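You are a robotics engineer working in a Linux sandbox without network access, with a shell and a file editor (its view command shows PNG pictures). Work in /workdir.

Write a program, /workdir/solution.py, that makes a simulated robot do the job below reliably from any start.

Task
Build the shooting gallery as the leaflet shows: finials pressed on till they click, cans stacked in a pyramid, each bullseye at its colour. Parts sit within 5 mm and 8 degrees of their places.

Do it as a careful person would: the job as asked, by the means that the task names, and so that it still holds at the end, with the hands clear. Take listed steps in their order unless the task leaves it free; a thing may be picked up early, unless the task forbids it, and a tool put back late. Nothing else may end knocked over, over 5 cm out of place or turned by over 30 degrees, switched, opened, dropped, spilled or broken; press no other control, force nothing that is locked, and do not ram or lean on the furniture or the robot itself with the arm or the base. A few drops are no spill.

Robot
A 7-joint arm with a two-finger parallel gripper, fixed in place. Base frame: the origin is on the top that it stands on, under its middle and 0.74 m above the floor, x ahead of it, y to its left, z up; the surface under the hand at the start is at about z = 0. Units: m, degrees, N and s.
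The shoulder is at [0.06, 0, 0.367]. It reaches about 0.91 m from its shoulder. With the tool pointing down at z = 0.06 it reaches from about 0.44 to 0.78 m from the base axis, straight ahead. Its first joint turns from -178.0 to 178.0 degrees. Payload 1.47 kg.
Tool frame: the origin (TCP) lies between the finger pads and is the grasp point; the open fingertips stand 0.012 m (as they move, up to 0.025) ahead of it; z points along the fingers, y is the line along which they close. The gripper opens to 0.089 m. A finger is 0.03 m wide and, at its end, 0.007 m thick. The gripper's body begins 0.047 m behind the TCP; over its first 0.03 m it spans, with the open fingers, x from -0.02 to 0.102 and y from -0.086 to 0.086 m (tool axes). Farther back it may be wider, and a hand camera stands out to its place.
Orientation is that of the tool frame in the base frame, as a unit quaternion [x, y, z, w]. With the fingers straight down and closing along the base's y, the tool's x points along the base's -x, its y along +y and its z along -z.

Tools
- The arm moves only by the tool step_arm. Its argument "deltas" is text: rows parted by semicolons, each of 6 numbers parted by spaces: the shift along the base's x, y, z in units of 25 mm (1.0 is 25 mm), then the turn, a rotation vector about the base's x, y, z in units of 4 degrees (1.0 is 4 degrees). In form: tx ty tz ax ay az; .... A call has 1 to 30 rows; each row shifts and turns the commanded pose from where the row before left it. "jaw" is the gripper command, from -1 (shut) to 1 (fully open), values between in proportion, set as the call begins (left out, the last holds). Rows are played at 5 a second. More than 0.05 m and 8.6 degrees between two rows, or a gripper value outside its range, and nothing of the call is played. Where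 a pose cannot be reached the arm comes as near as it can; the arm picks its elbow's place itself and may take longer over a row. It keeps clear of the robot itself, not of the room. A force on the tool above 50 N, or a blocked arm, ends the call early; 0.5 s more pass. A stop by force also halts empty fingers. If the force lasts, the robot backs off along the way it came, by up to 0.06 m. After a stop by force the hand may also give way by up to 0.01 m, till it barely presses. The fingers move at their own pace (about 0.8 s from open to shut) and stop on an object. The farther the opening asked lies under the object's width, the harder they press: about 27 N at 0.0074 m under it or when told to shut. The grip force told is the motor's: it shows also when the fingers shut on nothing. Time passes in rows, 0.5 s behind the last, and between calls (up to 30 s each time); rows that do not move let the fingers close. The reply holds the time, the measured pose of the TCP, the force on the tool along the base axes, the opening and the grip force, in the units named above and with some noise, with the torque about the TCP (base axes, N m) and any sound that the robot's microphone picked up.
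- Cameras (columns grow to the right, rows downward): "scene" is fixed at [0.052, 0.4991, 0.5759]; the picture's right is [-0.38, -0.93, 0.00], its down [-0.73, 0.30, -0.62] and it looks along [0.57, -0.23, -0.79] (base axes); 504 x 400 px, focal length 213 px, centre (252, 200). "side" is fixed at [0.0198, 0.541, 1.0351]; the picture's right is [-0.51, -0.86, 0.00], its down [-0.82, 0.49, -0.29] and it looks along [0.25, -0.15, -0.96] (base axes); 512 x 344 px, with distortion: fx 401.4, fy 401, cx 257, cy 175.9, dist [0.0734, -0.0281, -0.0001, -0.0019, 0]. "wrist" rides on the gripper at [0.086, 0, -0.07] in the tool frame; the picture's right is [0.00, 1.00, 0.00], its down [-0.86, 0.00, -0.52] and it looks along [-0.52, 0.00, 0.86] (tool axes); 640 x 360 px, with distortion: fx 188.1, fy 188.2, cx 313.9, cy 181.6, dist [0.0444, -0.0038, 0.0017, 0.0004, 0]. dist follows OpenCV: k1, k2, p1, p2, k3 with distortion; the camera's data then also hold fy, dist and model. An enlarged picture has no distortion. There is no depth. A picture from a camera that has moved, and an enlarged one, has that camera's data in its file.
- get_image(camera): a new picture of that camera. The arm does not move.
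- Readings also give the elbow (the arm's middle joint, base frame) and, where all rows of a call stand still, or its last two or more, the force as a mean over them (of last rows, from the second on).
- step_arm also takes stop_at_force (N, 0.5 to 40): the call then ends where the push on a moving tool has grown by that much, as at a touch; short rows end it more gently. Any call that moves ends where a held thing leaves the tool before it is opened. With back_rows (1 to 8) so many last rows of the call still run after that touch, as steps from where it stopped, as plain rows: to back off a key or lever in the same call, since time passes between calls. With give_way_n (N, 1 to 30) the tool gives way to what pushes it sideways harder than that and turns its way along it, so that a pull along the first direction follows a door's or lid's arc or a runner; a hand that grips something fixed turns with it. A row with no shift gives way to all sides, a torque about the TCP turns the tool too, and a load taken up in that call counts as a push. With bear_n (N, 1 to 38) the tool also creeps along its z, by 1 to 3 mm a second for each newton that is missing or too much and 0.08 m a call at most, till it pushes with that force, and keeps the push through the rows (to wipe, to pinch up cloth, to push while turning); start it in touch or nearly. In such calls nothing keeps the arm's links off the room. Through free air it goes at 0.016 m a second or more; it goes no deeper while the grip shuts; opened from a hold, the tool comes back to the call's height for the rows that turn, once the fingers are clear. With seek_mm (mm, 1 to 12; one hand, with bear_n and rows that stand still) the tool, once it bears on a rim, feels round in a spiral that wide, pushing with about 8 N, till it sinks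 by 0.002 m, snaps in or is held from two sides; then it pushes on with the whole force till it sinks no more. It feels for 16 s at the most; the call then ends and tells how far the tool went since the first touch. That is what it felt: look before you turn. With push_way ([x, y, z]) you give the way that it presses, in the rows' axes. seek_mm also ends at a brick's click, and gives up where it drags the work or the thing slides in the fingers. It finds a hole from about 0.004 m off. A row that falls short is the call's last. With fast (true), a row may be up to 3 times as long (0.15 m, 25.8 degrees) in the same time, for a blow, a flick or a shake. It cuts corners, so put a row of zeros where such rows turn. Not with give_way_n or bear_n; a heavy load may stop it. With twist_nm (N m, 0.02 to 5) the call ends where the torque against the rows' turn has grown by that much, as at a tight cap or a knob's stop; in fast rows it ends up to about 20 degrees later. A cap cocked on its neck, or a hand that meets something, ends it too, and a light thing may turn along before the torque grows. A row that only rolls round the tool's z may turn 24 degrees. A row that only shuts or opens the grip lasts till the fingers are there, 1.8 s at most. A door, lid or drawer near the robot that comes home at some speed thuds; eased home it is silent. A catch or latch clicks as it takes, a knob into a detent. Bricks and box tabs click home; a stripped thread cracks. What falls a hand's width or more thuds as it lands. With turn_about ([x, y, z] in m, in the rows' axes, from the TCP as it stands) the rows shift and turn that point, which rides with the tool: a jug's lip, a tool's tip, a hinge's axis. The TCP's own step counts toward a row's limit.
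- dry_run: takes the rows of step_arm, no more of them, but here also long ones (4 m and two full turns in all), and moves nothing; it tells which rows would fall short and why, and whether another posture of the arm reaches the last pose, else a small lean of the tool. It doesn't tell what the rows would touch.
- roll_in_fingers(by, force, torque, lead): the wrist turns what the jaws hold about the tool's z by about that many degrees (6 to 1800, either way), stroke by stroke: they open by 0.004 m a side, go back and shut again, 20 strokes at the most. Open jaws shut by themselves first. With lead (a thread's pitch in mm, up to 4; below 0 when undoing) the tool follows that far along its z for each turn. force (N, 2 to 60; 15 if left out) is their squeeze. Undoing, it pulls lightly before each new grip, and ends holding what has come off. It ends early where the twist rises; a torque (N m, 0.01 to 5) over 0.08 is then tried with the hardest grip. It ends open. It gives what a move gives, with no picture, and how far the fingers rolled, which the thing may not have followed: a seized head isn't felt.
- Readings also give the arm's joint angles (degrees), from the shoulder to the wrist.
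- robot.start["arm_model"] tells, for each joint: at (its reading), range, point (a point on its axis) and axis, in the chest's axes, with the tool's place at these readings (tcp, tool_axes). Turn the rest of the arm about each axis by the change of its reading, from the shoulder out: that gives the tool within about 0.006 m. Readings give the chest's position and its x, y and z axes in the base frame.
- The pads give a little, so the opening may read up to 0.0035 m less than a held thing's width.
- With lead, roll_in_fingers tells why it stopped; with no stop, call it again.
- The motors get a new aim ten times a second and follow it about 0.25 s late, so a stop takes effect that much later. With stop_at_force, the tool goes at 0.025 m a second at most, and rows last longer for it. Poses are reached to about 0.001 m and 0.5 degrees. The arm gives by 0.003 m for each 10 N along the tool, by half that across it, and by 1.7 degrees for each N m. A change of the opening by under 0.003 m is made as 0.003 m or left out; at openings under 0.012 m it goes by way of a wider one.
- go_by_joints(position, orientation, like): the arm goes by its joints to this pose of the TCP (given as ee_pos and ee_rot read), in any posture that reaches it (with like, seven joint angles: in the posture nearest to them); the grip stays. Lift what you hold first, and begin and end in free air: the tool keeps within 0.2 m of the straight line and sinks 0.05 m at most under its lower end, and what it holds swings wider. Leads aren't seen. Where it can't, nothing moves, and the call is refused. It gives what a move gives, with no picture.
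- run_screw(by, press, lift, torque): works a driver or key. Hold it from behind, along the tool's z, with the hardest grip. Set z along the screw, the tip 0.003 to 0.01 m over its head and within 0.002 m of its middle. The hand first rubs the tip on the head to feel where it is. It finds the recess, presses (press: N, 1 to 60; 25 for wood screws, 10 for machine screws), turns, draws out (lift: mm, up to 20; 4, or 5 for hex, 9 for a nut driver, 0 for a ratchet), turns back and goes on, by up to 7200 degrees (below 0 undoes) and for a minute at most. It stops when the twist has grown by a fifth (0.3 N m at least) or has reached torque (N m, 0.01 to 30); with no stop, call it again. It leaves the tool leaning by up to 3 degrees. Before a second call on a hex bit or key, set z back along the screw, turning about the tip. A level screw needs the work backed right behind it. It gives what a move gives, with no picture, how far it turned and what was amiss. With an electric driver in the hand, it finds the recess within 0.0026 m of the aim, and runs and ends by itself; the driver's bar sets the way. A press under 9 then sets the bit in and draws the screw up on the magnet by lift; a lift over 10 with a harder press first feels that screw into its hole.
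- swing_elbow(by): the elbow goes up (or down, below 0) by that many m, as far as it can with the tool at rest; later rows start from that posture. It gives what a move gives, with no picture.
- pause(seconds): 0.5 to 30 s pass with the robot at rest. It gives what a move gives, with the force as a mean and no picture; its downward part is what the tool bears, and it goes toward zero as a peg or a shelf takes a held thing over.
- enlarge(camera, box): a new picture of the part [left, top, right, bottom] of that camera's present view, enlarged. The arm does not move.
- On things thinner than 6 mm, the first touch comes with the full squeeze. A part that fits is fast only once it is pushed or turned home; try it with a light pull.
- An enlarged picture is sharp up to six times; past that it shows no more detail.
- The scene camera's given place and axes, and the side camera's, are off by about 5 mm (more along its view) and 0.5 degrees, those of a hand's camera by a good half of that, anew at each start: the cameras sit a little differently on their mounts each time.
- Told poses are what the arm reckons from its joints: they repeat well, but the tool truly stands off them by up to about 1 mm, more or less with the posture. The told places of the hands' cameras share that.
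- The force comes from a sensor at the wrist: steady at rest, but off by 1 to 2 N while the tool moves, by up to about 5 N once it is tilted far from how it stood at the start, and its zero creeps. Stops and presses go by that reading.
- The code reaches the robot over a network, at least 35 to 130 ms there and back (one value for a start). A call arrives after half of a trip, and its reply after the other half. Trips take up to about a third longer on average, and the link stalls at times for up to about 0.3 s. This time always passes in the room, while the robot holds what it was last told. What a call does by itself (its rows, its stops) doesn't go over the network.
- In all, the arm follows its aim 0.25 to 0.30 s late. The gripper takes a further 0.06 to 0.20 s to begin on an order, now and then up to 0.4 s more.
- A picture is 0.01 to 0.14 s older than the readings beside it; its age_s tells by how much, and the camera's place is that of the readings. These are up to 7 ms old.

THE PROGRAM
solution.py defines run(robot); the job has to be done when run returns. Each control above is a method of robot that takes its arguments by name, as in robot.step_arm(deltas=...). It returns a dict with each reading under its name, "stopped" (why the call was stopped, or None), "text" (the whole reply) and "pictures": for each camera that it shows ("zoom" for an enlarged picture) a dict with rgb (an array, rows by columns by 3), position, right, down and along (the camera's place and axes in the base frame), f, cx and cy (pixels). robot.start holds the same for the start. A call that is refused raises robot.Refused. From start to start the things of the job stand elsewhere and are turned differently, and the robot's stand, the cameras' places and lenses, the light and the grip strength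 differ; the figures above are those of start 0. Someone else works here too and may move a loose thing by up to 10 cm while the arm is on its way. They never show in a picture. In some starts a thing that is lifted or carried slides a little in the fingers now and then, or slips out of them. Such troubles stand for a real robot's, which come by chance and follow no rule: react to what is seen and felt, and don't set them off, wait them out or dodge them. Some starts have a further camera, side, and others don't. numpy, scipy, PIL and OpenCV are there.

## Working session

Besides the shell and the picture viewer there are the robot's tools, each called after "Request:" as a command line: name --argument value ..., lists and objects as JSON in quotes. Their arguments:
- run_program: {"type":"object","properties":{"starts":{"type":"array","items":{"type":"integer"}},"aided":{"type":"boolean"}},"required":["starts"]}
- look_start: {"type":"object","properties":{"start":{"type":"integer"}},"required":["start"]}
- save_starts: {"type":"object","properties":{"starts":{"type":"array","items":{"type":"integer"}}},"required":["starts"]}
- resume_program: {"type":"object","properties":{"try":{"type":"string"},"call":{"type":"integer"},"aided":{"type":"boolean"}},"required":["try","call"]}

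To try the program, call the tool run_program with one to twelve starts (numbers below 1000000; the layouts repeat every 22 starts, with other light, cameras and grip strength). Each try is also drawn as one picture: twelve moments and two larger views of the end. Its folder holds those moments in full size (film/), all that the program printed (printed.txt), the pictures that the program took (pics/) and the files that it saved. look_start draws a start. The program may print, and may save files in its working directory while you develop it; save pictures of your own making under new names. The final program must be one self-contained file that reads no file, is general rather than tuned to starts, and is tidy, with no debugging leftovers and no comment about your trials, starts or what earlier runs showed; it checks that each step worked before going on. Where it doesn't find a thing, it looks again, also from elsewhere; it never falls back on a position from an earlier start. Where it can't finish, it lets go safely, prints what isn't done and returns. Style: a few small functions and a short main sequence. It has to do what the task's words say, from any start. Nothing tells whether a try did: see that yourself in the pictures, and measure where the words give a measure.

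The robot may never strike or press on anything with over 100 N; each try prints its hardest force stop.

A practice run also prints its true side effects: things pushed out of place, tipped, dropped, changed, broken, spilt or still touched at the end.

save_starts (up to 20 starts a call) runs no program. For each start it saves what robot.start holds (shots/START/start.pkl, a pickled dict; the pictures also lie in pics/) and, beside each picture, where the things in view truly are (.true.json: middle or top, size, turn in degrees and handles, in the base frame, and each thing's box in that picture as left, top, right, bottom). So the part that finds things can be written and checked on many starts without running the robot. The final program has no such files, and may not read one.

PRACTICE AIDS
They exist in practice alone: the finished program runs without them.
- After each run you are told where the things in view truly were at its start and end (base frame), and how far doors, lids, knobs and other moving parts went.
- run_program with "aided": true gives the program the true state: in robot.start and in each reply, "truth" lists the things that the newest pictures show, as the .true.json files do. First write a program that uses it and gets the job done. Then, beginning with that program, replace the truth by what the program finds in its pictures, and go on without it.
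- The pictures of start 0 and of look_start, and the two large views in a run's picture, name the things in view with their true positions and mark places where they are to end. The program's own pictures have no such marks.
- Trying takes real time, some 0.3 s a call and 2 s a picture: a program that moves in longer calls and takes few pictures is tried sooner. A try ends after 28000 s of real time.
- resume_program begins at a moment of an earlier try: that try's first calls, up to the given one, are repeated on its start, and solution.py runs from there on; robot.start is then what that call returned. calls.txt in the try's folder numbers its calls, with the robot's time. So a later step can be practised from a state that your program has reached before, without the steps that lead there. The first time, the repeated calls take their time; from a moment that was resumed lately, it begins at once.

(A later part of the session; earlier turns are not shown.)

```bash
cd /workdir && cat src/a_geometry.py src/b_vision.py
```

```text
"""Builds the shooting gallery of the leaflet.

Lengths are in mm and angles in degrees; poses are 4x4 matrices.
Kit frame:  origin on the mat under the middle of the base board, x to the right, y to the back.
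Part frame: origin in the middle of the part's underside, z up.
Hand frame: origin between the shut fingertips, x toward the camera, y along the jaws, z toward the wrist.
"""
from collections import Counter
from contextlib import suppress
from dataclasses import dataclass
from functools import cached_property, lru_cache
from itertools import chain, permutations, product, takewhile

import cv2
import numpy as np
from numpy.linalg import inv, norm
from scipy.ndimage import grey_dilation, map_coordinates, maximum_filter
from scipy.optimize import least_squares
from scipy.spatial.transform import Rotation


class Trouble(Exception):
    """A step did not work."""


class NoRoom(Trouble):
    """The hand cannot get to where it should go."""


def must(stop):
    if stop:
        raise Trouble(f"the arm was {stop.split(';')[0]}")


# ---------------------------------------------------------------- poses and solids

def at(x=0.0, y=0.0, z=0.0):
    pose = np.eye(4)
    pose[:3, 3] = x, y, z
    return pose


def motion(six):
    """The pose for a shift and a rotation vector."""
    pose = at(*six[:3])
    pose[:3, :3] = Rotation.from_rotvec(np.array(six[3:], float), degrees=True).as_matrix()
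    return pose


def turn(x=0.0, y=0.0, z=0.0):
    return motion([0, 0, 0, x, y, z])


def difference(start, end):
    """The shift and the rotation vector from one pose to another, along the outer axes."""
    rotation = Rotation.from_matrix(end[:3, :3] @ start[:3, :3].T)
    return np.r_[end[:3, 3] - start[:3, 3], rotation.as_rotvec(degrees=True)]


def moved(pose, six):
    """The pose shifted, and turned about its own origin, along the outer axes."""
    return at(*pose[:3, 3]) @ motion(six) @ at(*-pose[:3, 3]) @ pose


def apply(pose, points):
    return np.asarray(points, float) @ pose[:3, :3].T + pose[:3, 3]


def coordinates(frame, points):
    """The points' x, y and z in a frame, as three arrays."""
    points = np.asarray(points, float)
    return (frame[:3, :3].T @ (points.reshape(-1, 3).T - frame[:3, 3:])).reshape(3, *points.shape[:-1])


def heading(vector):
    return np.degrees(np.arctan2(vector[1], vector[0]))


def long_axis(points):
    return np.linalg.svd(points - points.mean(0), full_matrices=False)[2][0]


def tilt(pose):
    return np.degrees(np.arccos(np.clip(pose[2, 2], -1, 1)))


def levelled(pose):
    return at(*pose[:3, 3]) @ turn(z=heading(pose[:, 0]))


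def wrap(angle):
    return (angle + 180) % 360 - 180


def corners(xs, ys, zs):
    return np.array(list(product(xs, ys, zs)), float)


def ring(radius, z, x=0.0, y=0.0):
    angles = np.linspace(0, 2 * np.pi, 64, endpoint=False)
    return np.c_[x + radius * np.cos(angles), y + radius * np.sin(angles), np.full(64, float(z))]


@dataclass(eq=False)
class Solid:
    """A box, or a cylinder along its z."""
    pose: np.ndarray
    half: np.ndarray
    round: bool = False

    def put(self, pose):
        return Solid(pose @ self.pose, self.half, self.round)

    def distance(self, points):
        x, y, z = np.abs(coordinates(self.pose, points))
        sides = [np.hypot(x, y)] if self.round else [x, y]
        out = np.array([length - half for length, half in zip([*sides, z], self.half[self.round:])])
        return np.sqrt((np.maximum(out, 0) ** 2).sum(0)) + np.minimum(out.max(0), 0)

    def hides(self, eye, points):
        enter, leave = 0, 1
        for origin, ends, half in zip(coordinates(self.pose, eye), coordinates(self.pose, points), self.half):
            near, far = (np.array([[-half], [half]]) - origin) / (ends - origin + 1e-9)
            enter, leave = np.maximum(enter, np.minimum(near, far)), np.minimum(leave, np.maximum(near, far))
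        return enter < leave

    @cached_property
    def bounds(self):
        extent = np.abs(self.pose[:3, :3]) @ self.half
        return self.pose[:3, 3] - extent, self.pose[:3, 3] + extent

    def skin(self, spacing):
        """Points on the surface."""
        grid = corners(*(np.linspace(-1, 1, int(np.ceil(2 * h / spacing)) + 1) for h in self.half))
        grid = grid[np.abs(grid).max(1) == 1]
        if self.round:
            grid[:, :2] *= np.abs(grid[:, :2]).max(1)[:, None] / (norm(grid[:, :2], axis=1)[:, None] + 1e-9)
        return apply(self.pose, grid * self.half)


def box(xs, ys, zs):
    limits = np.array([xs, ys, zs], float)
    return Solid(at(*limits.mean(1)), np.abs(limits[:, 1] - limits[:, 0]) / 2)


def cylinder(radius, zs, x=0.0, y=0.0):
    return Solid(at(x, y, np.mean(zs)), np.array([radius, radius, (zs[1] - zs[0]) / 2]), True)


def clearance(points, solids, radii=0.0):
    """The least gap between the points, or balls round them, and the solids; 30 mm counts as plenty."""
    lows, highs = np.array([solid.bounds for solid in solids]).transpose(1, 0, 2)
    apart = np.maximum(lows - (points.T + radii).max(1), (points.T - radii).min(1) - highs).max(1)
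    gap = 30
    for number in np.argsort(apart):
        if apart[number] < gap:
            gap = min(gap, (solids[number].distance(points) - radii).min())
    return gap


def span(half, middle=0.0):
    return middle - half, middle + half


# ---------------------------------------------------------------- pictures

TONES = np.array([[1 / 3, 1, 0.5], [1 / 3, -1, 0.5], [1 / 3, 0, -1]], np.float32)


def tones(rgb):
    """Brightness, redness and yellowness."""
    return np.asarray(rgb, np.float32) @ TONES


def hues(values):
    """Redness and yellowness as shares of the brightness."""
    return values[..., 1:] / (values[..., :1] + 10)


def told_camera(picture):
    pose = at(*1000 * np.asarray(picture["position"]))
    axes = np.column_stack([picture["right"], picture["down"], picture["along"]])
    pose[:3, :3] = Rotation.from_matrix(axes).as_matrix()
    return pose


class View:
    """A picture, the pose of its camera, and the solids that may block the sight."""

    def __init__(self, picture, camera, hand=None, blockers=()):
        self.picture, self.camera, self.hand, self.blockers = picture, camera, hand, list(blockers)
        self.size = np.array(picture["rgb"].shape[1::-1])

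    @cached_property
    def tones(self):
        return tones(cv2.GaussianBlur(self.picture["rgb"].astype(np.float32), (0, 0), 1.0))

    def project(self, points, camera=None):
        lens = self.picture
        x, y, depth = coordinates(self.camera if camera is None else camera, points)
        x, y = np.clip(np.array([x, y]) / np.maximum(depth, 1), -3, 3)
        if "dist" in lens:
            k1, k2, p1, p2, _ = lens["dist"]
            r = x * x + y * y
            gain = 1 + k1 * r + k2 * r * r
            x, y = x * gain + 2 * p1 * x * y + p2 * (r + 2 * x * x), y * gain + 2 * p2 * x * y + p1 * (r + 2 * y * y)
        return np.stack([lens["cx"] + lens["f"] * x - 0.5, lens["cy"] + lens.get("fy", lens["f"]) * y - 0.5], -1)

    def scale(self, points):
        """Pixels per mm at these points."""
        return self.picture["f"] / np.maximum((points - self.camera[:3, 3]) @ self.camera[:3, 2], 1)

    def sees(self, points):
        columns, rows = np.moveaxis(self.project(points), -1, 0)
        seen = (columns > 3) & (columns < self.size[0] - 4) & (rows > 3) & (rows < self.size[1] - 4)
        inside = points[seen]
        seen[seen] = ~np.any([solid.hides(self.camera[:3, 3], inside) for solid in self.blockers], axis=0)
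        return seen

    def mask(self, solid):
        """The pixels that a solid covers."""
        hull = cv2.convexHull(np.rint(self.project(solid.skin(60))).astype(np.int32))
        return cv2.fillConvexPoly(np.zeros(self.size[::-1], np.uint8), hull, 1) > 0

    def sample(self, pixels):
        where = [pixels[..., 1], pixels[..., 0]]
        return np.stack([map_coordinates(self.tones[..., i], where, order=1, mode="nearest") for i in range(3)], -1)


def level_grid(xs, ys, z, step):
    x, y = np.meshgrid(np.arange(*xs, step), np.arange(*ys, step))
    return np.stack([x, y, np.full(x.shape, z)], -1).astype(float)


# ---------------------------------------------------------------- fitting outlines to pictures

@dataclass
class Shape:
    """The hull of some points, and the kind of edge it shows: bright, dark, colour or any.

    only(points, eye) tells which points of the outline can be seen from the eye.
    """
    points: np.ndarray
    edge: str
    only: object = None


@dataclass
class Marks:
    """Points of an outline, their outward directions in a view, and the edge strength along those."""
    view: View
    points: np.ndarray
    pixels: np.ndarray
    normals: np.ndarray
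    strength: np.ndarray
    scale: float


def outline(view, shape, pose):
    """Visible points on the shape's outline, and the outward direction at each in the picture."""
    pixels = view.project(apply(pose, shape.points))
    hull = cv2.convexHull(pixels.astype(np.float32), returnPoints=False)[:, 0]
    hull = np.r_[hull, hull[0]]
    sides = np.diff(pixels[hull], axis=0)
    way = np.r_[0, np.cumsum(norm(sides, axis=1))]
    stations = np.arange(2, way[-1], np.clip(way[-1] / 120, 5, 12))
    side = np.searchsorted(way, stations) - 1
    first, last = shape.points[hull[side]], shape.points[hull[side + 1]]
    share = (stations - way[side]) / np.diff(way)[side]
    near, far = view.scale(apply(pose, first)), view.scale(apply(pose, last))
    points = first + (last - first) * (share * far / (share * far + (1 - share) * near))[:, None]
    normals = sides[side][:, ::-1] * [1, -1] / np.diff(way)[side][:, None]
    keep = view.sees(apply(pose, points))
    if shape.only is not None:
        keep &= shape.only(points, apply(inv(pose), view.camera[:3, 3]))
    return points[keep], normals[keep]


def shown(views, shapes, pose):
    """Whether enough of the outlines is in sight to judge by."""
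    return sum(len(outline(view, shape, pose)[0]) for view, shape in product(views, shapes)) >= 12


def edge_strength(view, pixels, normals, reach, edge):
    steps = np.arange(-reach - 1, reach + 2)[None, :, None]
    across = pixels[:, None] + steps * normals[:, None]
    along = 2 * normals[:, None, ::-1] * [1, -1]
    values = sum(view.sample(across + k * along) for k in (-1, 0, 1)) / 3
    change = values[:, :-2] - values[:, 2:]
    around = cv2.blur(values, (9, 1))[:, 1:-1]
    light = change[..., 0] / (around[..., 0] + 10)
    colour = norm(change[..., 1:] - hues(around) * change[..., :1], axis=-1) / (around[..., 0] + 10)
    return {"bright": light.clip(0), "dark": (-light).clip(0), "colour": colour,
            "any": np.hypot(light, colour)}[edge]


def gather(views, shapes, pose, reach):
    marks = []
    for view, shape in product(views, shapes):
        points, normals = outline(view, shape, pose)
        if len(points):
            placed = apply(pose, points)
            pixels, scale = view.project(placed), float(np.median(view.scale(placed)))
            strength = edge_strength(view, pixels, normals, int(np.clip(reach * scale, 3, 200)), shape.edge)
            marks.append(Marks(view, points, pixels, normals, strength, scale))
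    return marks


def sensitivity(mark, pose, frame):
    """How far each mark moves outward, in pixels, for each of the six motions of the frame."""
    local = inv(frame) @ pose
    shifted = [mark.view.project(apply(frame @ motion(step) @ local, mark.points)) for step in np.eye(6) * 0.05]
    return ((np.array(shifted) - mark.pixels) * mark.normals).sum(-1).T / 0.05


def nearest_edges(mark):
    """The strongest edge at each mark, in pixels outward, and whether it is distinct."""
    rows, reach = np.arange(len(mark.points)), mark.strength.shape[1] // 2
    best = mark.strength[:, 1:-1].argmax(1) + 1
    before, peak, after = (mark.strength[rows, best + k] for k in (-1, 0, 1))
    fine = np.clip((after - before) / (2 * np.maximum(2 * peak - before - after, 1e-6)), -1, 1)
    return best - reach + fine, (peak > 0.035) & (peak >= before) & (peak >= after)


def search_step(marks, slopes, offset, spread, blur, random):
    """The best of many random motions, judged on edges that are blurred by so many mm."""
    count = sum(len(m.points) for m in marks)
    weight = sum((s / m.scale).T @ (s / m.scale) for m, s in zip(marks, slopes)) / count
    root = np.linalg.cholesky(inv(weight / (1.6 * blur) ** 2 + np.diag(spread ** -2)))
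    tries = np.r_[np.zeros((1, 6)), random.uniform(-2, 2, (1500, 6)) @ root.T]
    score = -0.008 * (((offset + tries) / spread) ** 2).sum(1)
    for mark, slope in zip(marks, slopes):
        width, reach = max(blur * mark.scale, 1.5), mark.strength.shape[1] // 2
        bump = -0.5 * (np.arange(-int(1.5 * width), int(1.5 * width) + 1)[None] / width) ** 2
        merit = grey_dilation(mark.strength / (mark.strength + 0.08), structure=bump, mode="constant")
        index = np.clip(np.rint(tries @ slope.T).astype(int) + reach, 0, 2 * reach)
        score += merit[np.arange(len(slope)), index].sum(1) / count
    return tries[score.argmax()]


def polish_step(marks, slopes, offset, spread):
    """A robust least-squares motion, and the share of marks that lie on an edge.

    Blur makes outlines swell or shrink a little, so that is solved for as well.
    """
    found = [nearest_edges(mark) for mark in marks]
    units = [np.hypot(0.12 * mark.scale, 0.5) for mark in marks]
    slope = np.concatenate([np.c_[s, np.ones(len(s))] / unit for s, unit in zip(slopes, units)])
    gap = np.concatenate([shift / unit for (shift, _), unit in zip(found, units)])
    distinct = np.concatenate([flag for _, flag in found])
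    step, offset, spread = np.zeros(7), np.r_[offset, 0], np.r_[spread, 0.4]
    for _ in range(6):
        weight = 0.2 * distinct / (1 + ((gap - slope @ step) / 2) ** 2) ** 2
        step = np.linalg.solve((slope.T * weight) @ slope + np.diag(spread ** -2),
                               (slope.T * weight) @ gap - offset / spread ** 2)
    return step[:6], np.mean(distinct & (np.abs(gap - slope @ step) < 2.5))


def fit(views, shapes, pose, spread, frame=None):
    """Moves the shapes from a guessed pose onto the edges in the views.

    spread tells how far off the guess may be, along and about the axes of the frame.
    Returns the pose and the share of the visible outline that was found.
    """
    spread, offset = np.maximum(np.array(spread, float), 1e-3), np.zeros(6)
    frame = pose if frame is None else frame
    local, random, quality = inv(frame) @ pose, np.random.default_rng(0), 0.0
    widest = max(spread[:3].max() / 1.6, 1.0)
    for blur in [*np.geomspace(widest, 0.3, 5), 0, 0, 0]:
        marks = gather(views, shapes, frame @ local, max(6 * blur, 0.8))
        if sum(len(m.points) for m in marks) < 12:
            return pose, 0.0
        slopes = [sensitivity(mark, frame @ local, frame) for mark in marks]
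        if blur:
            step = search_step(marks, slopes, offset, spread, blur, random)
        else:
            step, quality = polish_step(marks, slopes, offset, spread)
        frame, offset = frame @ motion(step), offset + step
    return frame @ local, quality
```

```bash
cd /workdir && cat src/c_kit.py src/d_arm.py
```

```text
# ---------------------------------------------------------------- the kit

TABLE_TOP, BOARD_TOP, BLOCK_TOP, HOLE_FLOOR, POST_TOP = -11, 18, 36, 3, 128
PAD = 15.5
DOTS = (-90, -30, 30, 90)
MAT, BOARD = box(span(351), (-124, 176), (TABLE_TOP, 0)), box(span(145), span(80), (0, BOARD_TOP))
BLOCK = box(span(54), span(18, -2), (BOARD_TOP, BLOCK_TOP))
TABLE = box(span(1500), span(1500), (-100, TABLE_TOP))
SHEET = at(0, 198, TABLE_TOP) @ turn(x=-27.3)
LEAFLET = [box(span(210), (3, 60), (0, 311)).put(SHEET), box(span(210), (232, 400), (TABLE_TOP, 50))]
LEAFLET_OUTLINE = Shape(apply(SHEET, corners(span(211), [0], [0, 311])), "any")
TUB = box((382, 620), (-31, 280), (TABLE_TOP, 68))
SURROUND, LABEL = box(span(157), span(92), (0, 12)), box(span(53), span(9, -107), span(0.1))
STOPS = [box(span(12), span(92), (0, 12)), box(span(157), span(12), (0, 12)),
         *(box(span(21, x), span(21, y), (0, 12)) for x in (-136, 136) for y in (-71, 71))]
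WALLS = [box(span(1500), (400, 500), (0, 1500)), box((-700, -590), span(1500), (0, 1500))]
GROUND = [TABLE, MAT, BOARD, BLOCK]
ROOM = [*GROUND, *STOPS, TUB, *WALLS]


def dot(x):
    return Shape(ring(7.8, BOARD_TOP, x, -68), "colour")


BOARD_SHAPES = [
    *map(dot, DOTS),
    *(Shape(ring(12.5, BLOCK_TOP, x, -2), "dark") for x in (-29, 0, 29)),
    *(Shape(ring(14.5, BLOCK_TOP, x, -2), "bright") for x in (-29, 0, 29)),
    Shape(corners(span(145), span(80), [BOARD_TOP]), "any")]


def ground(points):
    """The height of the surface under each point."""
    tops = [np.where((np.abs(points[..., :2] - solid.pose[:2, 3]) < solid.half[:2]).all(-1),
                     solid.pose[2, 3] + solid.half[2], TABLE_TOP) for solid in (MAT, BOARD, BLOCK)]
    return np.max(tops, axis=0)


@dataclass(eq=False)
class Rest:
    """A way in which a part stands or lies on a level surface.

    pose:   the part's pose over the origin
    yaws:   the headings at which it is searched for
    shapes: the outlines that it shows
    grips:  poses of the fingertips over the origin, each with a cost
    rolls:  by how much the jaws may be askew as they close on it
    """
    pose: np.ndarray
    yaws: range
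    shapes: list
    grips: list
    rolls: range = range(1)


@dataclass(eq=False)
class Kind:
    """A sort of part.

    turns:  motions that leave it looking the same
    rests:  how it may stand or lie, upright first
    holder: what keeps it upright on the mat at first
    """
    name: str
    solids: list
    turns: list
    rests: list
    holder: list = ()

    def __post_init__(self):
        self.skin = np.concatenate([solid.skin(6) for solid in self.solids])

    def cloud(self, pose):
        return apply(pose, self.skin)

    def rest(self, pose):
        return min(self.rests, key=lambda rest: tilt(pose @ inv(rest.pose)))

    def stance(self, pose):
        """The frame of the surface on which it would rest in this pose."""
        return pose @ inv(self.rest(pose).pose)

    def righted(self, pose):
        """Of the poses that look the same, the one that is nearest to a way of resting."""
        return min((pose @ turned for turned in self.turns), key=lambda same: tilt(self.stance(same)))

    def alike(self, pose):
        """The poses that look the same and have the same side up."""
        level = self.rest(pose).pose
        return [pose @ turned for turned in self.turns if tilt(level @ turned @ inv(level)) < 1]

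    def width(self, grip):
        """How far apart the jaws are when they hold it."""
        return np.ptp(self.skin @ grip[:3, 1])

    def ways(self, pose):
        """All the poses in which it could rest at the same place."""
        return [at(*self.stance(pose)[:3, 3]) @ turn(z=yaw) @ rest.pose for rest in self.rests for yaw in rest.yaws]


@dataclass(eq=False)
class Part:
    """A part, and other poses that it may have instead."""
    kind: Kind
    colour: str
    pose: np.ndarray
    rivals: list = ()

    @property
    def solids(self):
        return [solid.put(self.pose) for solid in self.kind.solids]


def grips(heights, leans, offsets=(0,), yaws=(0,)):
    """Hand poses that lean and are shifted toward the camera. The heights of the pads' lowest corner each have a cost."""
    return [(turn(z=yaw) @ at(offset, 0, height + PAD * abs(np.sin(np.radians(lean)))) @ turn(y=lean),
             heights[height] + abs(lean) / 40 + abs(offset) / 60)
            for height, lean, offset, yaw in product(heights, leans, offsets, yaws)]


def tipping_grips(height, x, z, leans=range(30, 61, 5)):
    """Hand poses that lean toward +x, so as to tip a part up. The edge of the fingertips passes through (x, z)."""
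    return [(at(x + (z - height) / np.tan(np.radians(lean)), 0, height) @ turn(y=lean) @ at(-PAD) @ turn(z=yaw),
             1 + abs(lean - 45) / 40) for lean, yaw in product(leans, (0, 180))]


def pinches(x, z, depths=(3.5, 7), rolls=(0,), yaws=(0,), cost=0.0):
    """Hand poses that have the point (x, z) between the pads, so far from their tips."""
    return [(at(x, 0, z) @ turn(x=roll) @ turn(z=yaw) @ turn(y=lean) @ at(-spot, 0, -depth) @ turn(z=flip),
             cost + abs(lean) / 40 + abs(roll) / 10 + abs(spot) / 15 + 2 - depth / 5)
            for roll, yaw, lean, spot, depth, flip
            in product(rolls, yaws, range(-60, 61, 10), (-11, -6, 0, 6, 11), depths, ANY_WAY)]


def yaw_turns(step, flips=()):
    return [flip @ turn(z=yaw) for flip in (np.eye(4), *flips) for yaw in range(0, 360, step)]


def upside_down(height):
    return at(z=height) @ turn(x=180)


def lying(radius, middle, roll=0):
    """The pose of a part that lies with its top toward +x."""
    return at(-middle, 0, radius) @ turn(y=90) @ turn(z=roll)


def near_side(points, eye):
    return (points[:, :2] * (eye[:2] - points[:, :2])).sum(1) > 0


def from_below(points, eye):
    return np.full(len(points), eye[2] < -0.25 * norm(eye))


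def clear_of_disc(points, eye):
    rays = (eye - points) / norm(eye - points, axis=1)[:, None]
    return (points[:, 2] < 21) & (DISC.distance(points + rays * np.arange(2, 60, 4)[:, None, None]).min(0) > 0.3)


def face_ring(radius, y):
    return apply(at(z=43) @ turn(x=90), ring(radius, -y))


UPRIGHT, ANY_WAY = np.eye(4), (0, 180)

POST_SHAPES = [
    Shape(np.r_[corners(span(11), span(13), [0]), corners(span(12), span(14), [1, 125])], "any"),
    Shape(corners(span(12), span(14), [125]), "any",
          lambda points, eye: (eye[2] > 130) & ((points[:, 0] < 4) | (np.abs(points[:, 1]) > 7))),
    Shape(np.r_[ring(4.2, 125, -4), ring(4.2, 145, -4), ring(2.2, 149, -4)], "any"),
    Shape(corners([12], span(3.5), [0, 118]), "dark", lambda points, eye: (eye[0] > 30) & (points[:, 2] < 115))]
POST = Kind("post", [box(span(12), span(14), (0, 125)), cylinder(4.2, (125, 149), -4)], [UPRIGHT], [
    Rest(UPRIGHT, range(0, 360, 45), POST_SHAPES, grips({90: 0}, range(-30, 31, 10), yaws=(0, 90, 180, 270))),
    *(Rest(lying(radius, 62, roll), range(0, 360, 6), POST_SHAPES,
           tipping_grips(4, 25, 12) + tipping_grips(4, 5, 12)
           + grips({4: 0.5, 11: 1.4, 17: 2.1}, (-20, 0, 20), range(-50, 51, 20), ANY_WAY), range(-12, 13, 6))
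      for radius, roll in ((12, 0), (14, 90), (12, 180), (14, 270)))],
    [box(span(20), span(22), (0, 12))])

SLAT_OUTLINE = Shape(np.r_[corners(span(114.5), span(3), [2, 34]), corners(span(112.5), span(3), [0, 36])], "colour")
SLAT_TOP = Shape(corners(span(113.5), span(3), [36]), "any")
FLAT = at(0, 18, 3) @ turn(x=90)
SLAT = Kind("slat", [box(span(114.5), span(3), (0, 36))], yaw_turns(180, [upside_down(36)]), [
    Rest(UPRIGHT, range(0, 180, 2), [SLAT_OUTLINE, SLAT_TOP],
         grips({6: 0, 16: 0.8}, range(-20, 21, 5), (20, 30))
         + grips({6: 0.7, 16: 1.5, 25: 4}, range(-20, 21, 5), (-70, -55, -35, 50, 70)), range(-9, 10)),
    Rest(FLAT, range(0, 180, 3), [SLAT_OUTLINE],
         grips({-7: 0, -3: 0.4, 1: 1.2, 3: 3}, range(-45, 46, 15), range(-90, 91, 15))
         + [(FLAT @ tips, cost) for tips, cost in grips({8: 0}, (-15, 0, 15), (0, 25), ANY_WAY)], range(-24, 25, 4))],
    [box(span(6, x), span(11), (0, 12)) for x in (-90, 90)])
ACROSS_POSTS = at(0, 54, POST_TOP) @ FLAT

BEAM = Kind("beam", [box(span(140), span(14), (0, 12))], yaw_turns(180, [upside_down(12)]), [
    Rest(UPRIGHT, range(0, 180, 3),
         [Shape(corners(span(140), span(14), [0, 12]), "colour"), *(Shape(ring(6.5, 12, x), "dark") for x in (-124, 124))],
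         grips({-4: 0, 2.5: 0.1, 6: 3}, range(-25, 26, 5), (-90, -80, -70, 35, 50, 70, 80, 90)), range(-18, 19, 3))])

LONG = (POST, SLAT, BEAM)

FINIAL_OUTLINE = Shape(np.concatenate([ring(*size) for size in ((9.9, 0), (10.5, 0.6), (10.5, 13), (9, 18), (4.5, 21))]), "any")
FINIAL_HOLE, ASKEW = Shape(ring(4.1, 0.8), "dark", from_below), [side * yaw for yaw in (4, 8, 12, 16, 20, 40, 65) for side in (-1, 1)]
FINIAL = Kind("finial", [cylinder(10.5, (0, 18)), cylinder(6, (18, 21))], yaw_turns(10), [
    Rest(UPRIGHT, range(1), [Shape(ring(9, 18), "any", near_side), FINIAL_OUTLINE],
         grips({3: 0}, range(-35, 36, 5), (-6, 0, 6)) + grips({6: 1.5}, range(-20, 21, 10), (-6, 0, 6))),
    Rest(lying(10.5, 10), range(0, 360, 45), [FINIAL_OUTLINE, FINIAL_HOLE],
         tipping_grips(1.5, -4, 10.5) + pinches(-3.5, 10.5, rolls=(0, -10, 10))
         + pinches(0.5, 10.5, (-1.5, 4), yaws=[90], cost=1) + pinches(-1, 10.5, (3.5, 6), yaws=ASKEW, cost=1.5)),
    Rest(at(z=11.4) @ turn(y=150) @ at(z=-10.5), range(0, 360, 45), [FINIAL_OUTLINE, FINIAL_HOLE],
         pinches(-2, 15, (5, 9)) + pinches(-1, 13, [7], yaws=(*ASKEW, 90), cost=1.5)),
    Rest(upside_down(21), range(1), [FINIAL_OUTLINE, FINIAL_HOLE], tipping_grips(1.5, 0, 12) + pinches(0, 14))])

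CAN_BAND = [Shape(ring(12.5, z), "colour", near_side) for z in (6, 22)]
CAN = Kind("can", [cylinder(12.5, (0, 28))], yaw_turns(10, [upside_down(28)]), [
    Rest(UPRIGHT, range(1), [Shape(ring(12, 28), "any"), *CAN_BAND], grips({3.5: 0}, range(-40, 41, 5), (-6, 0, 3, 6))),
    Rest(lying(12.5, 14), range(0, 180, 30), [Shape(np.r_[ring(12.5, 0), ring(12.5, 28)], "any"), *CAN_BAND],
         tipping_grips(2, -3, 12.5) + pinches(0, 12.5) + pinches(0, 12.5, (-4, 4), yaws=[90], cost=1))])

DISC = cylinder(20, span(3)).put(at(z=43) @ turn(x=90))
BULLSEYE_SHAPES = [
    Shape(np.r_[face_ring(20, -3), face_ring(20, 3)], "colour", lambda points, _: points[:, 2] > 26),
    Shape(np.r_[corners(span(6.2), span(2.2), [0]), corners(span(7), span(3), [0.8, 24])], "any", clear_of_disc)]
BULLSEYE = Kind("bullseye", [DISC, box(span(7), span(3), (0, 25))], yaw_turns(180), [
    Rest(UPRIGHT, range(0, 180, 15), BULLSEYE_SHAPES, grips({42: 0}, range(-30, 31, 10)), range(-9, 10, 3)),
    Rest(lying(3, 43, 90), range(0, 360, 30), BULLSEYE_SHAPES,
         tipping_grips(1, -2.5, 3.5) + grips({1: 0}, [0], yaws=ANY_WAY), range(-20, 21, 4)),
    Rest(at(z=20) @ turn(y=72) @ at(z=-43), range(0, 360, 15), BULLSEYE_SHAPES,
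         tipping_grips(8, 0, 16, range(20, 56, 5)), range(-9, 10, 3))],
    [box(span(15), span(11), (0, 12))])


@dataclass(eq=False)
class Seat:
    """A place for a part.

    depth:  how far it is let down into its guides
    push:   the force that brings it home, in N
    shapes: outlines to aim by
    """
    kind: Kind
    colour: str
    pose: np.ndarray
    depth: float = 0
    push: float = 3
    shapes: list = ()
    part: Part = None


def hole(x, y, half_x, half_y):
    """The two rims of a chamfered hole in the board."""
    return [Shape(corners(span(half_x + grow, x), span(half_y + grow, y), [BOARD_TOP - 1.2 + grow]), "any")
            for grow in (0, 1.2)]


def peg(x):
    tip = ring(2.2, POST_TOP + 24, x, 54)
    return [Shape(np.r_[ring(4.2, POST_TOP + 12, x, 54), ring(4.2, POST_TOP + 20, x, 54), tip], "any"), Shape(tip, "any")]


def building_order(side, dots):
    """The seats in the leaflet's order. The posts and each row of cans begin at this side, 1 for right and -1 for left."""
    slats, rows = zip(("green", "teal", "blue"), BOARD_TOP + 36 * np.arange(3)), [(29, 0, -29), (14.5, -14.5), (0,)]
    return [
        *(Seat(POST, "wood", at(x, 54, HOLE_FLOOR) @ turn(z=yaw), BOARD_TOP - HOLE_FLOOR, 10, hole(x, 54, 12.2, 14.2))
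          for x, yaw in ((120, 180), (-120, 0))[::side]),
        *(Seat(SLAT, colour, at(0, 54, z), POST_TOP - z, 5) for colour, z in slats),
        Seat(BEAM, "red", at(0, 54, POST_TOP), 24, 6),
        *(Seat(FINIAL, "white", at(x, 54, POST_TOP + 12), 12, 5, peg(x)) for x in (-124, 124)),
        *(Seat(CAN, "orange", at(side * x, -2, BLOCK_TOP + 28 * row)) for row, xs in enumerate(rows) for x in xs),
        *(Seat(BULLSEYE, colour, at(x, -52, HOLE_FLOOR), BOARD_TOP - HOLE_FLOOR, 6, [*hole(x, -52, 7.3, 3.3), dot(x)])
          for colour, x in zip(dots, DOTS))]


# ---------------------------------------------------------------- the arm

TOOL = at(z=25) @ turn(x=180)
MOUNT = at(86, 0, 95) @ turn(y=31.08) @ turn(z=-90) @ turn(x=180)
WIDEST, STILL = 88.8, "0 0 0 0 0 0"
SHOULDER, UPPER_ARM, FOREARM, NEAREST, FARTHEST = np.array([60.0, 0.0, 367.0]), 298, 351, 155, 647
MAST = cylinder(40, (100, 1100), -105, 170)
STAND = [box(span(140), (-132, 215), (68, 100)), cylinder(85, (0, 68)), cylinder(80, (100, 480), 60), MAST]


def finger_rise(opening):
    """The fingertips move on an arc: how far they stand back at this opening."""
    return (opening / 2 - 10) ** 2 / 91


def finger_solids(opening):
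    half, rise = opening / 2, finger_rise(opening)
    pieces = [(PAD, 0, 7.5, 0, 39), (9, 7.5, 13.5, 8, 39), (14, 4, 17, 39, 72)]
    return [box(span(x), (side * (half + inner), side * (half + outer)), (rise + low, rise + high))
            for side in (-1, 1) for x, inner, outer, low, high in pieces]


@lru_cache
def hand_cloud(opening):
    """Points on the hand, with the radius of the ball that each stands for."""
    half, rise = opening / 2, finger_rise(opening)
    elbow = [np.interp(opening, [6, 25, 40, 89], values) for values in ([56, 65, 70, 87], [64, 68, 72, 92])]
    joints = np.array([(half + 15, rise + 42), (half + 26, rise + 55), elbow, (52, elbow[1] + 30)])
    link = np.concatenate([np.linspace(a, b, 6) for a, b in zip(joints, joints[1:])])
    fine = [solid.skin(6) for solid in finger_solids(opening)]
    fine += [np.c_[np.full(len(link), x), side * link[:, 0], link[:, 1]] for x in (-7, 7) for side in (-1, 1)]
    fine.append(box(span(14), span(14), span(14)).put(at(92, 0, 107) @ turn(y=36)).skin(7))
    coarse = [box((-20, 27), span(52), (72, 105)), box((-33, 37), span(52), (105, 165)),
              box((-58, -30), span(18), (105, 147)), box((35, 90), span(6), (120, 150))]
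    fine, coarse = np.concatenate(fine), np.concatenate([solid.skin(13) for solid in coarse])
    wrist = np.linspace([0, 0, 190], [0, 0, 340], 6)
    return np.r_[fine, coarse, wrist], np.repeat([0, 2, 55], [len(fine), len(coarse), len(wrist)])


class Arm:
    """The robot, moved and read in the kit frame."""

    def __init__(self, robot):
        self.robot, self.reading, self.kit = robot, robot.start, np.eye(4)
        self.lens = robot.start["pictures"]["wrist"]
        self.mount, self.heard = MOUNT, ""

    @property
    def hand(self):
        tool = at(*1000 * np.asarray(self.reading["ee_pos"]))
        tool[:3, :3] = Rotation.from_quat(self.reading["ee_rot"]).as_matrix()
        return inv(self.kit) @ tool @ inv(TOOL)

    @property
    def opening(self):
        return 1000 * self.reading["opening"]

    @property
    def shoulder(self):
        return apply(inv(self.kit), SHOULDER)

    def joints(self, hand):
        """The middle of the wrist, which lies beside the hand's axis, and that of the elbow, when it is on top."""
        x, y, _ = coordinates(hand, self.shoulder)
        wrist = apply(hand, [76 * x / np.hypot(x, y), 76 * y / np.hypot(x, y), 272])
        x, y, z = wrist - self.shoulder
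        length, level = norm([x, y, z]), np.hypot(x, y)
        cosine = (UPPER_ARM ** 2 + length ** 2 - FOREARM ** 2) / (2 * UPPER_ARM * length)
        rise = np.arctan2(z, level) + np.arccos(np.clip(cosine, -1, 1))
        return wrist, self.shoulder + UPPER_ARM * np.array([x / level * np.cos(rise), y / level * np.cos(rise), np.sin(rise)])

    def spare(self, hand):
        """How far the arm is from being stretched, from being folded, and from having its elbow at the mast."""
        wrist, elbow = self.joints(hand)
        length = norm(wrist - self.shoulder)
        return min(FARTHEST - length, length - NEAREST, MAST.distance(apply(self.kit, elbow)) - 95)

    def bend(self, hand):
        """How far the hand is bent down from the forearm's line. Near 0, the wrist may flip over."""
        wrist, elbow = self.joints(hand)
        over = np.cross(turn(z=self.outward(hand) + 90)[:3, 0], elbow - wrist)
        return np.degrees(np.arcsin(hand[:3, 2] @ over / norm(over)))

    def forearm_gap(self, hand, solids, drift=0):
        """The room round the forearm, if the elbow may drift sideways by so many degrees.

        The forearm bulges to one side at the wrist. It comes low only if the hand leans.
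        """
        if tilt(hand) < 22:
            return 30
        wrist, elbow = self.joints(hand)
        bulge, axis = 0.9 * np.cross(hand[:3, 2], wrist - hand[:3, 3]), (wrist - self.shoulder) / norm(wrist - self.shoulder)
        middles = [apply(motion([*wrist, *axis * angle]), (elbow - wrist) / 2) for angle in {-drift, 0, drift}]
        points = np.concatenate([[wrist], *(np.linspace(wrist + bulge, middle, 7) for middle in middles)])
        return clearance(points, [solid for solid in solids if solid.bounds[1][2] < 300], 52)

    def within_reach(self, hand, margin=0):
        """The pose, shifted toward or away from the shoulder if it is too far or too near."""
        way = turn(z=self.outward(hand))[:3, 0]
        poses = (at(*shift * way) @ hand for shift in sorted(range(-400, 400, 4), key=abs))
        return next((pose for pose in poses if self.spare(pose) >= margin), hand)

    def outward(self, hand):
        return heading(apply(hand, [0, 0, 272]) - self.shoulder)

    def swing(self, hand):
        """How far the camera is turned away from pointing outward. The last joint ends at 175 degrees."""
        return wrap(self.outward(hand) - heading(hand[:, 0]))

    def between(self, start, end, spacing):
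        """Poses along the straight line, turning the way that the last joint allows."""
        yaws = [heading(start[:, 0]), heading(end[:, 0])]
        yaw = wrap(self.outward(end) - self.outward(start)) - self.swing(end) + self.swing(start)
        leans = [turn(z=-angle) @ at(*-pose[:3, 3]) @ pose for angle, pose in zip(yaws, (start, end))]
        lean, shift = difference(*leans), end[:3, 3] - start[:3, 3]
        count = int(np.ceil(max(norm(shift) / spacing, (abs(yaw) + norm(lean)) / min(spacing / 3, 8), 1)))
        return [at(*start[:3, 3] + share * shift) @ turn(z=yaws[0] + share * yaw) @ motion(share * lean) @ leans[0]
                for share in np.arange(1, count + 1) / count]

    def rows(self, poses):
        tools, rows = [self.kit @ pose @ TOOL for pose in [self.hand, *poses]], []
        for step in map(difference, tools, tools[1:]):
            count = int(max(norm(step[:3]) / 45, norm(step[3:]) / 8)) + 1
            rows += [" ".join(f"{value:.4f}" for value in step / count / np.repeat([25, 4], 3))] * count
        return rows

    def play(self, rows, **options):
        """Returns why the robot stopped early, if it did."""
        for first in range(0, len(rows), 30):
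            try:
                self.reading = self.robot.step_arm(deltas=";".join(rows[first:first + 30]), **options)
            except self.robot.Refused as refusal:
                return f"refused a move: {refusal}"
            self.heard += self.reading.get("heard") or ""
            if self.reading["stopped"]:
                return self.reading["stopped"]

    def follow(self, poses, **options):
        return self.play(self.rows([*poses, poses[-1]]), **options)

    def move(self, hand, spacing=30, **options):
        return self.follow(self.between(self.hand, hand, spacing), **options)

    def settle(self, hand, point):
        """Corrects the pose in small steps until this point of the hand frame is where it should be."""
        for _ in range(3):
            if norm(apply(self.hand, point) - apply(hand, point)) > 0.45:
                self.follow([hand])

    def take_posture(self, hand, joints):
        """Goes by the joints to a pose close by, with joint angles like these."""
        tool = self.kit @ hand @ TOOL
        with suppress(self.robot.Refused):
            self.reading = self.robot.go_by_joints(position=(tool[:3, 3] / 1000).tolist(), like=list(map(float, joints)),
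                                                   orientation=Rotation.from_matrix(tool[:3, :3]).as_quat().tolist())

    def untwist(self):
        """Turns the camera outward, with the elbow on top and the wrist in mid-range. This takes free air."""
        hand = at(*self.hand[:3, 3]) @ turn(z=self.outward(self.hand))
        self.take_posture(hand, [heading(self.kit @ hand[:, 0]), -10, 0, 125, 0, 60, 0])
        print('untwisted', np.round(self.reading["joint angles"]), self.reading['t'])  # dev

    def raise_elbow(self):
        """The elbow drifts sideways as the arm moves. Brings it back on top, in small steps, with the hand at rest."""
        for _ in range(12):
            joints = np.array(self.reading["joint angles"])
            step = np.clip(joints[2], -25, 25)
            if abs(step) < 12:
                return
            joints[[0, 2]] += step, -step
            self.take_posture(self.hand, joints)
            print('elbow', joints.round(), np.round(self.reading["joint angles"]), self.reading['t'])  # dev
            if abs(self.reading["joint angles"][2]) > abs(joints[2] + step) - 2:
                return

    def reaches(self, hand):
        """Asks the robot whether it can go straight to this pose."""
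        return "would fall short" not in self.robot.dry_run(deltas=";".join(self.rows([hand])))

    def open_to(self, opening):
        self.play([STILL] * 3, jaw=float(np.clip(2 * opening / WIDEST - 1, -1, 1)))

    def holds(self, width):
        return self.reading["finger_force"] > 8 and min(width - 4, 0.65 * width) < self.opening < width + 3

    def wrist_view(self, picture):
        hand = self.hand
        hand[:3, :3] = (inv(self.kit) @ told_camera(picture) @ inv(MOUNT))[:3, :3]
        palm = box((-20, 27), span(self.opening / 2 + 45), (70, 165))
        return View(picture, hand @ self.mount, hand, [solid.put(hand) for solid in (*finger_solids(self.opening + 1), palm)])

    def look(self, points=None):
        """A picture from the hand's camera, enlarged round the points if any are given."""
        size = np.array(self.lens["rgb"].shape[1::-1])
        if points is not None:
            pixels = View(self.lens, self.hand @ self.mount).project(points).clip(0, size)
            half = size * np.clip(((np.ptp(pixels, axis=0) + 16) / size).max(), 1 / 6, 1) / 2
            middle = np.clip((pixels.min(0) + pixels.max(0)) / 2, half, size - half)
        if points is None or half[0] > 0.4 * size[0]:
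            return self.wrist_view(self.robot.get_image(camera="wrist")["pictures"]["wrist"])
        frame = [int(value) for value in np.r_[middle - half, middle + half]]
        return self.wrist_view(self.robot.enlarge(camera="wrist", box=frame)["pictures"]["zoom"])
```

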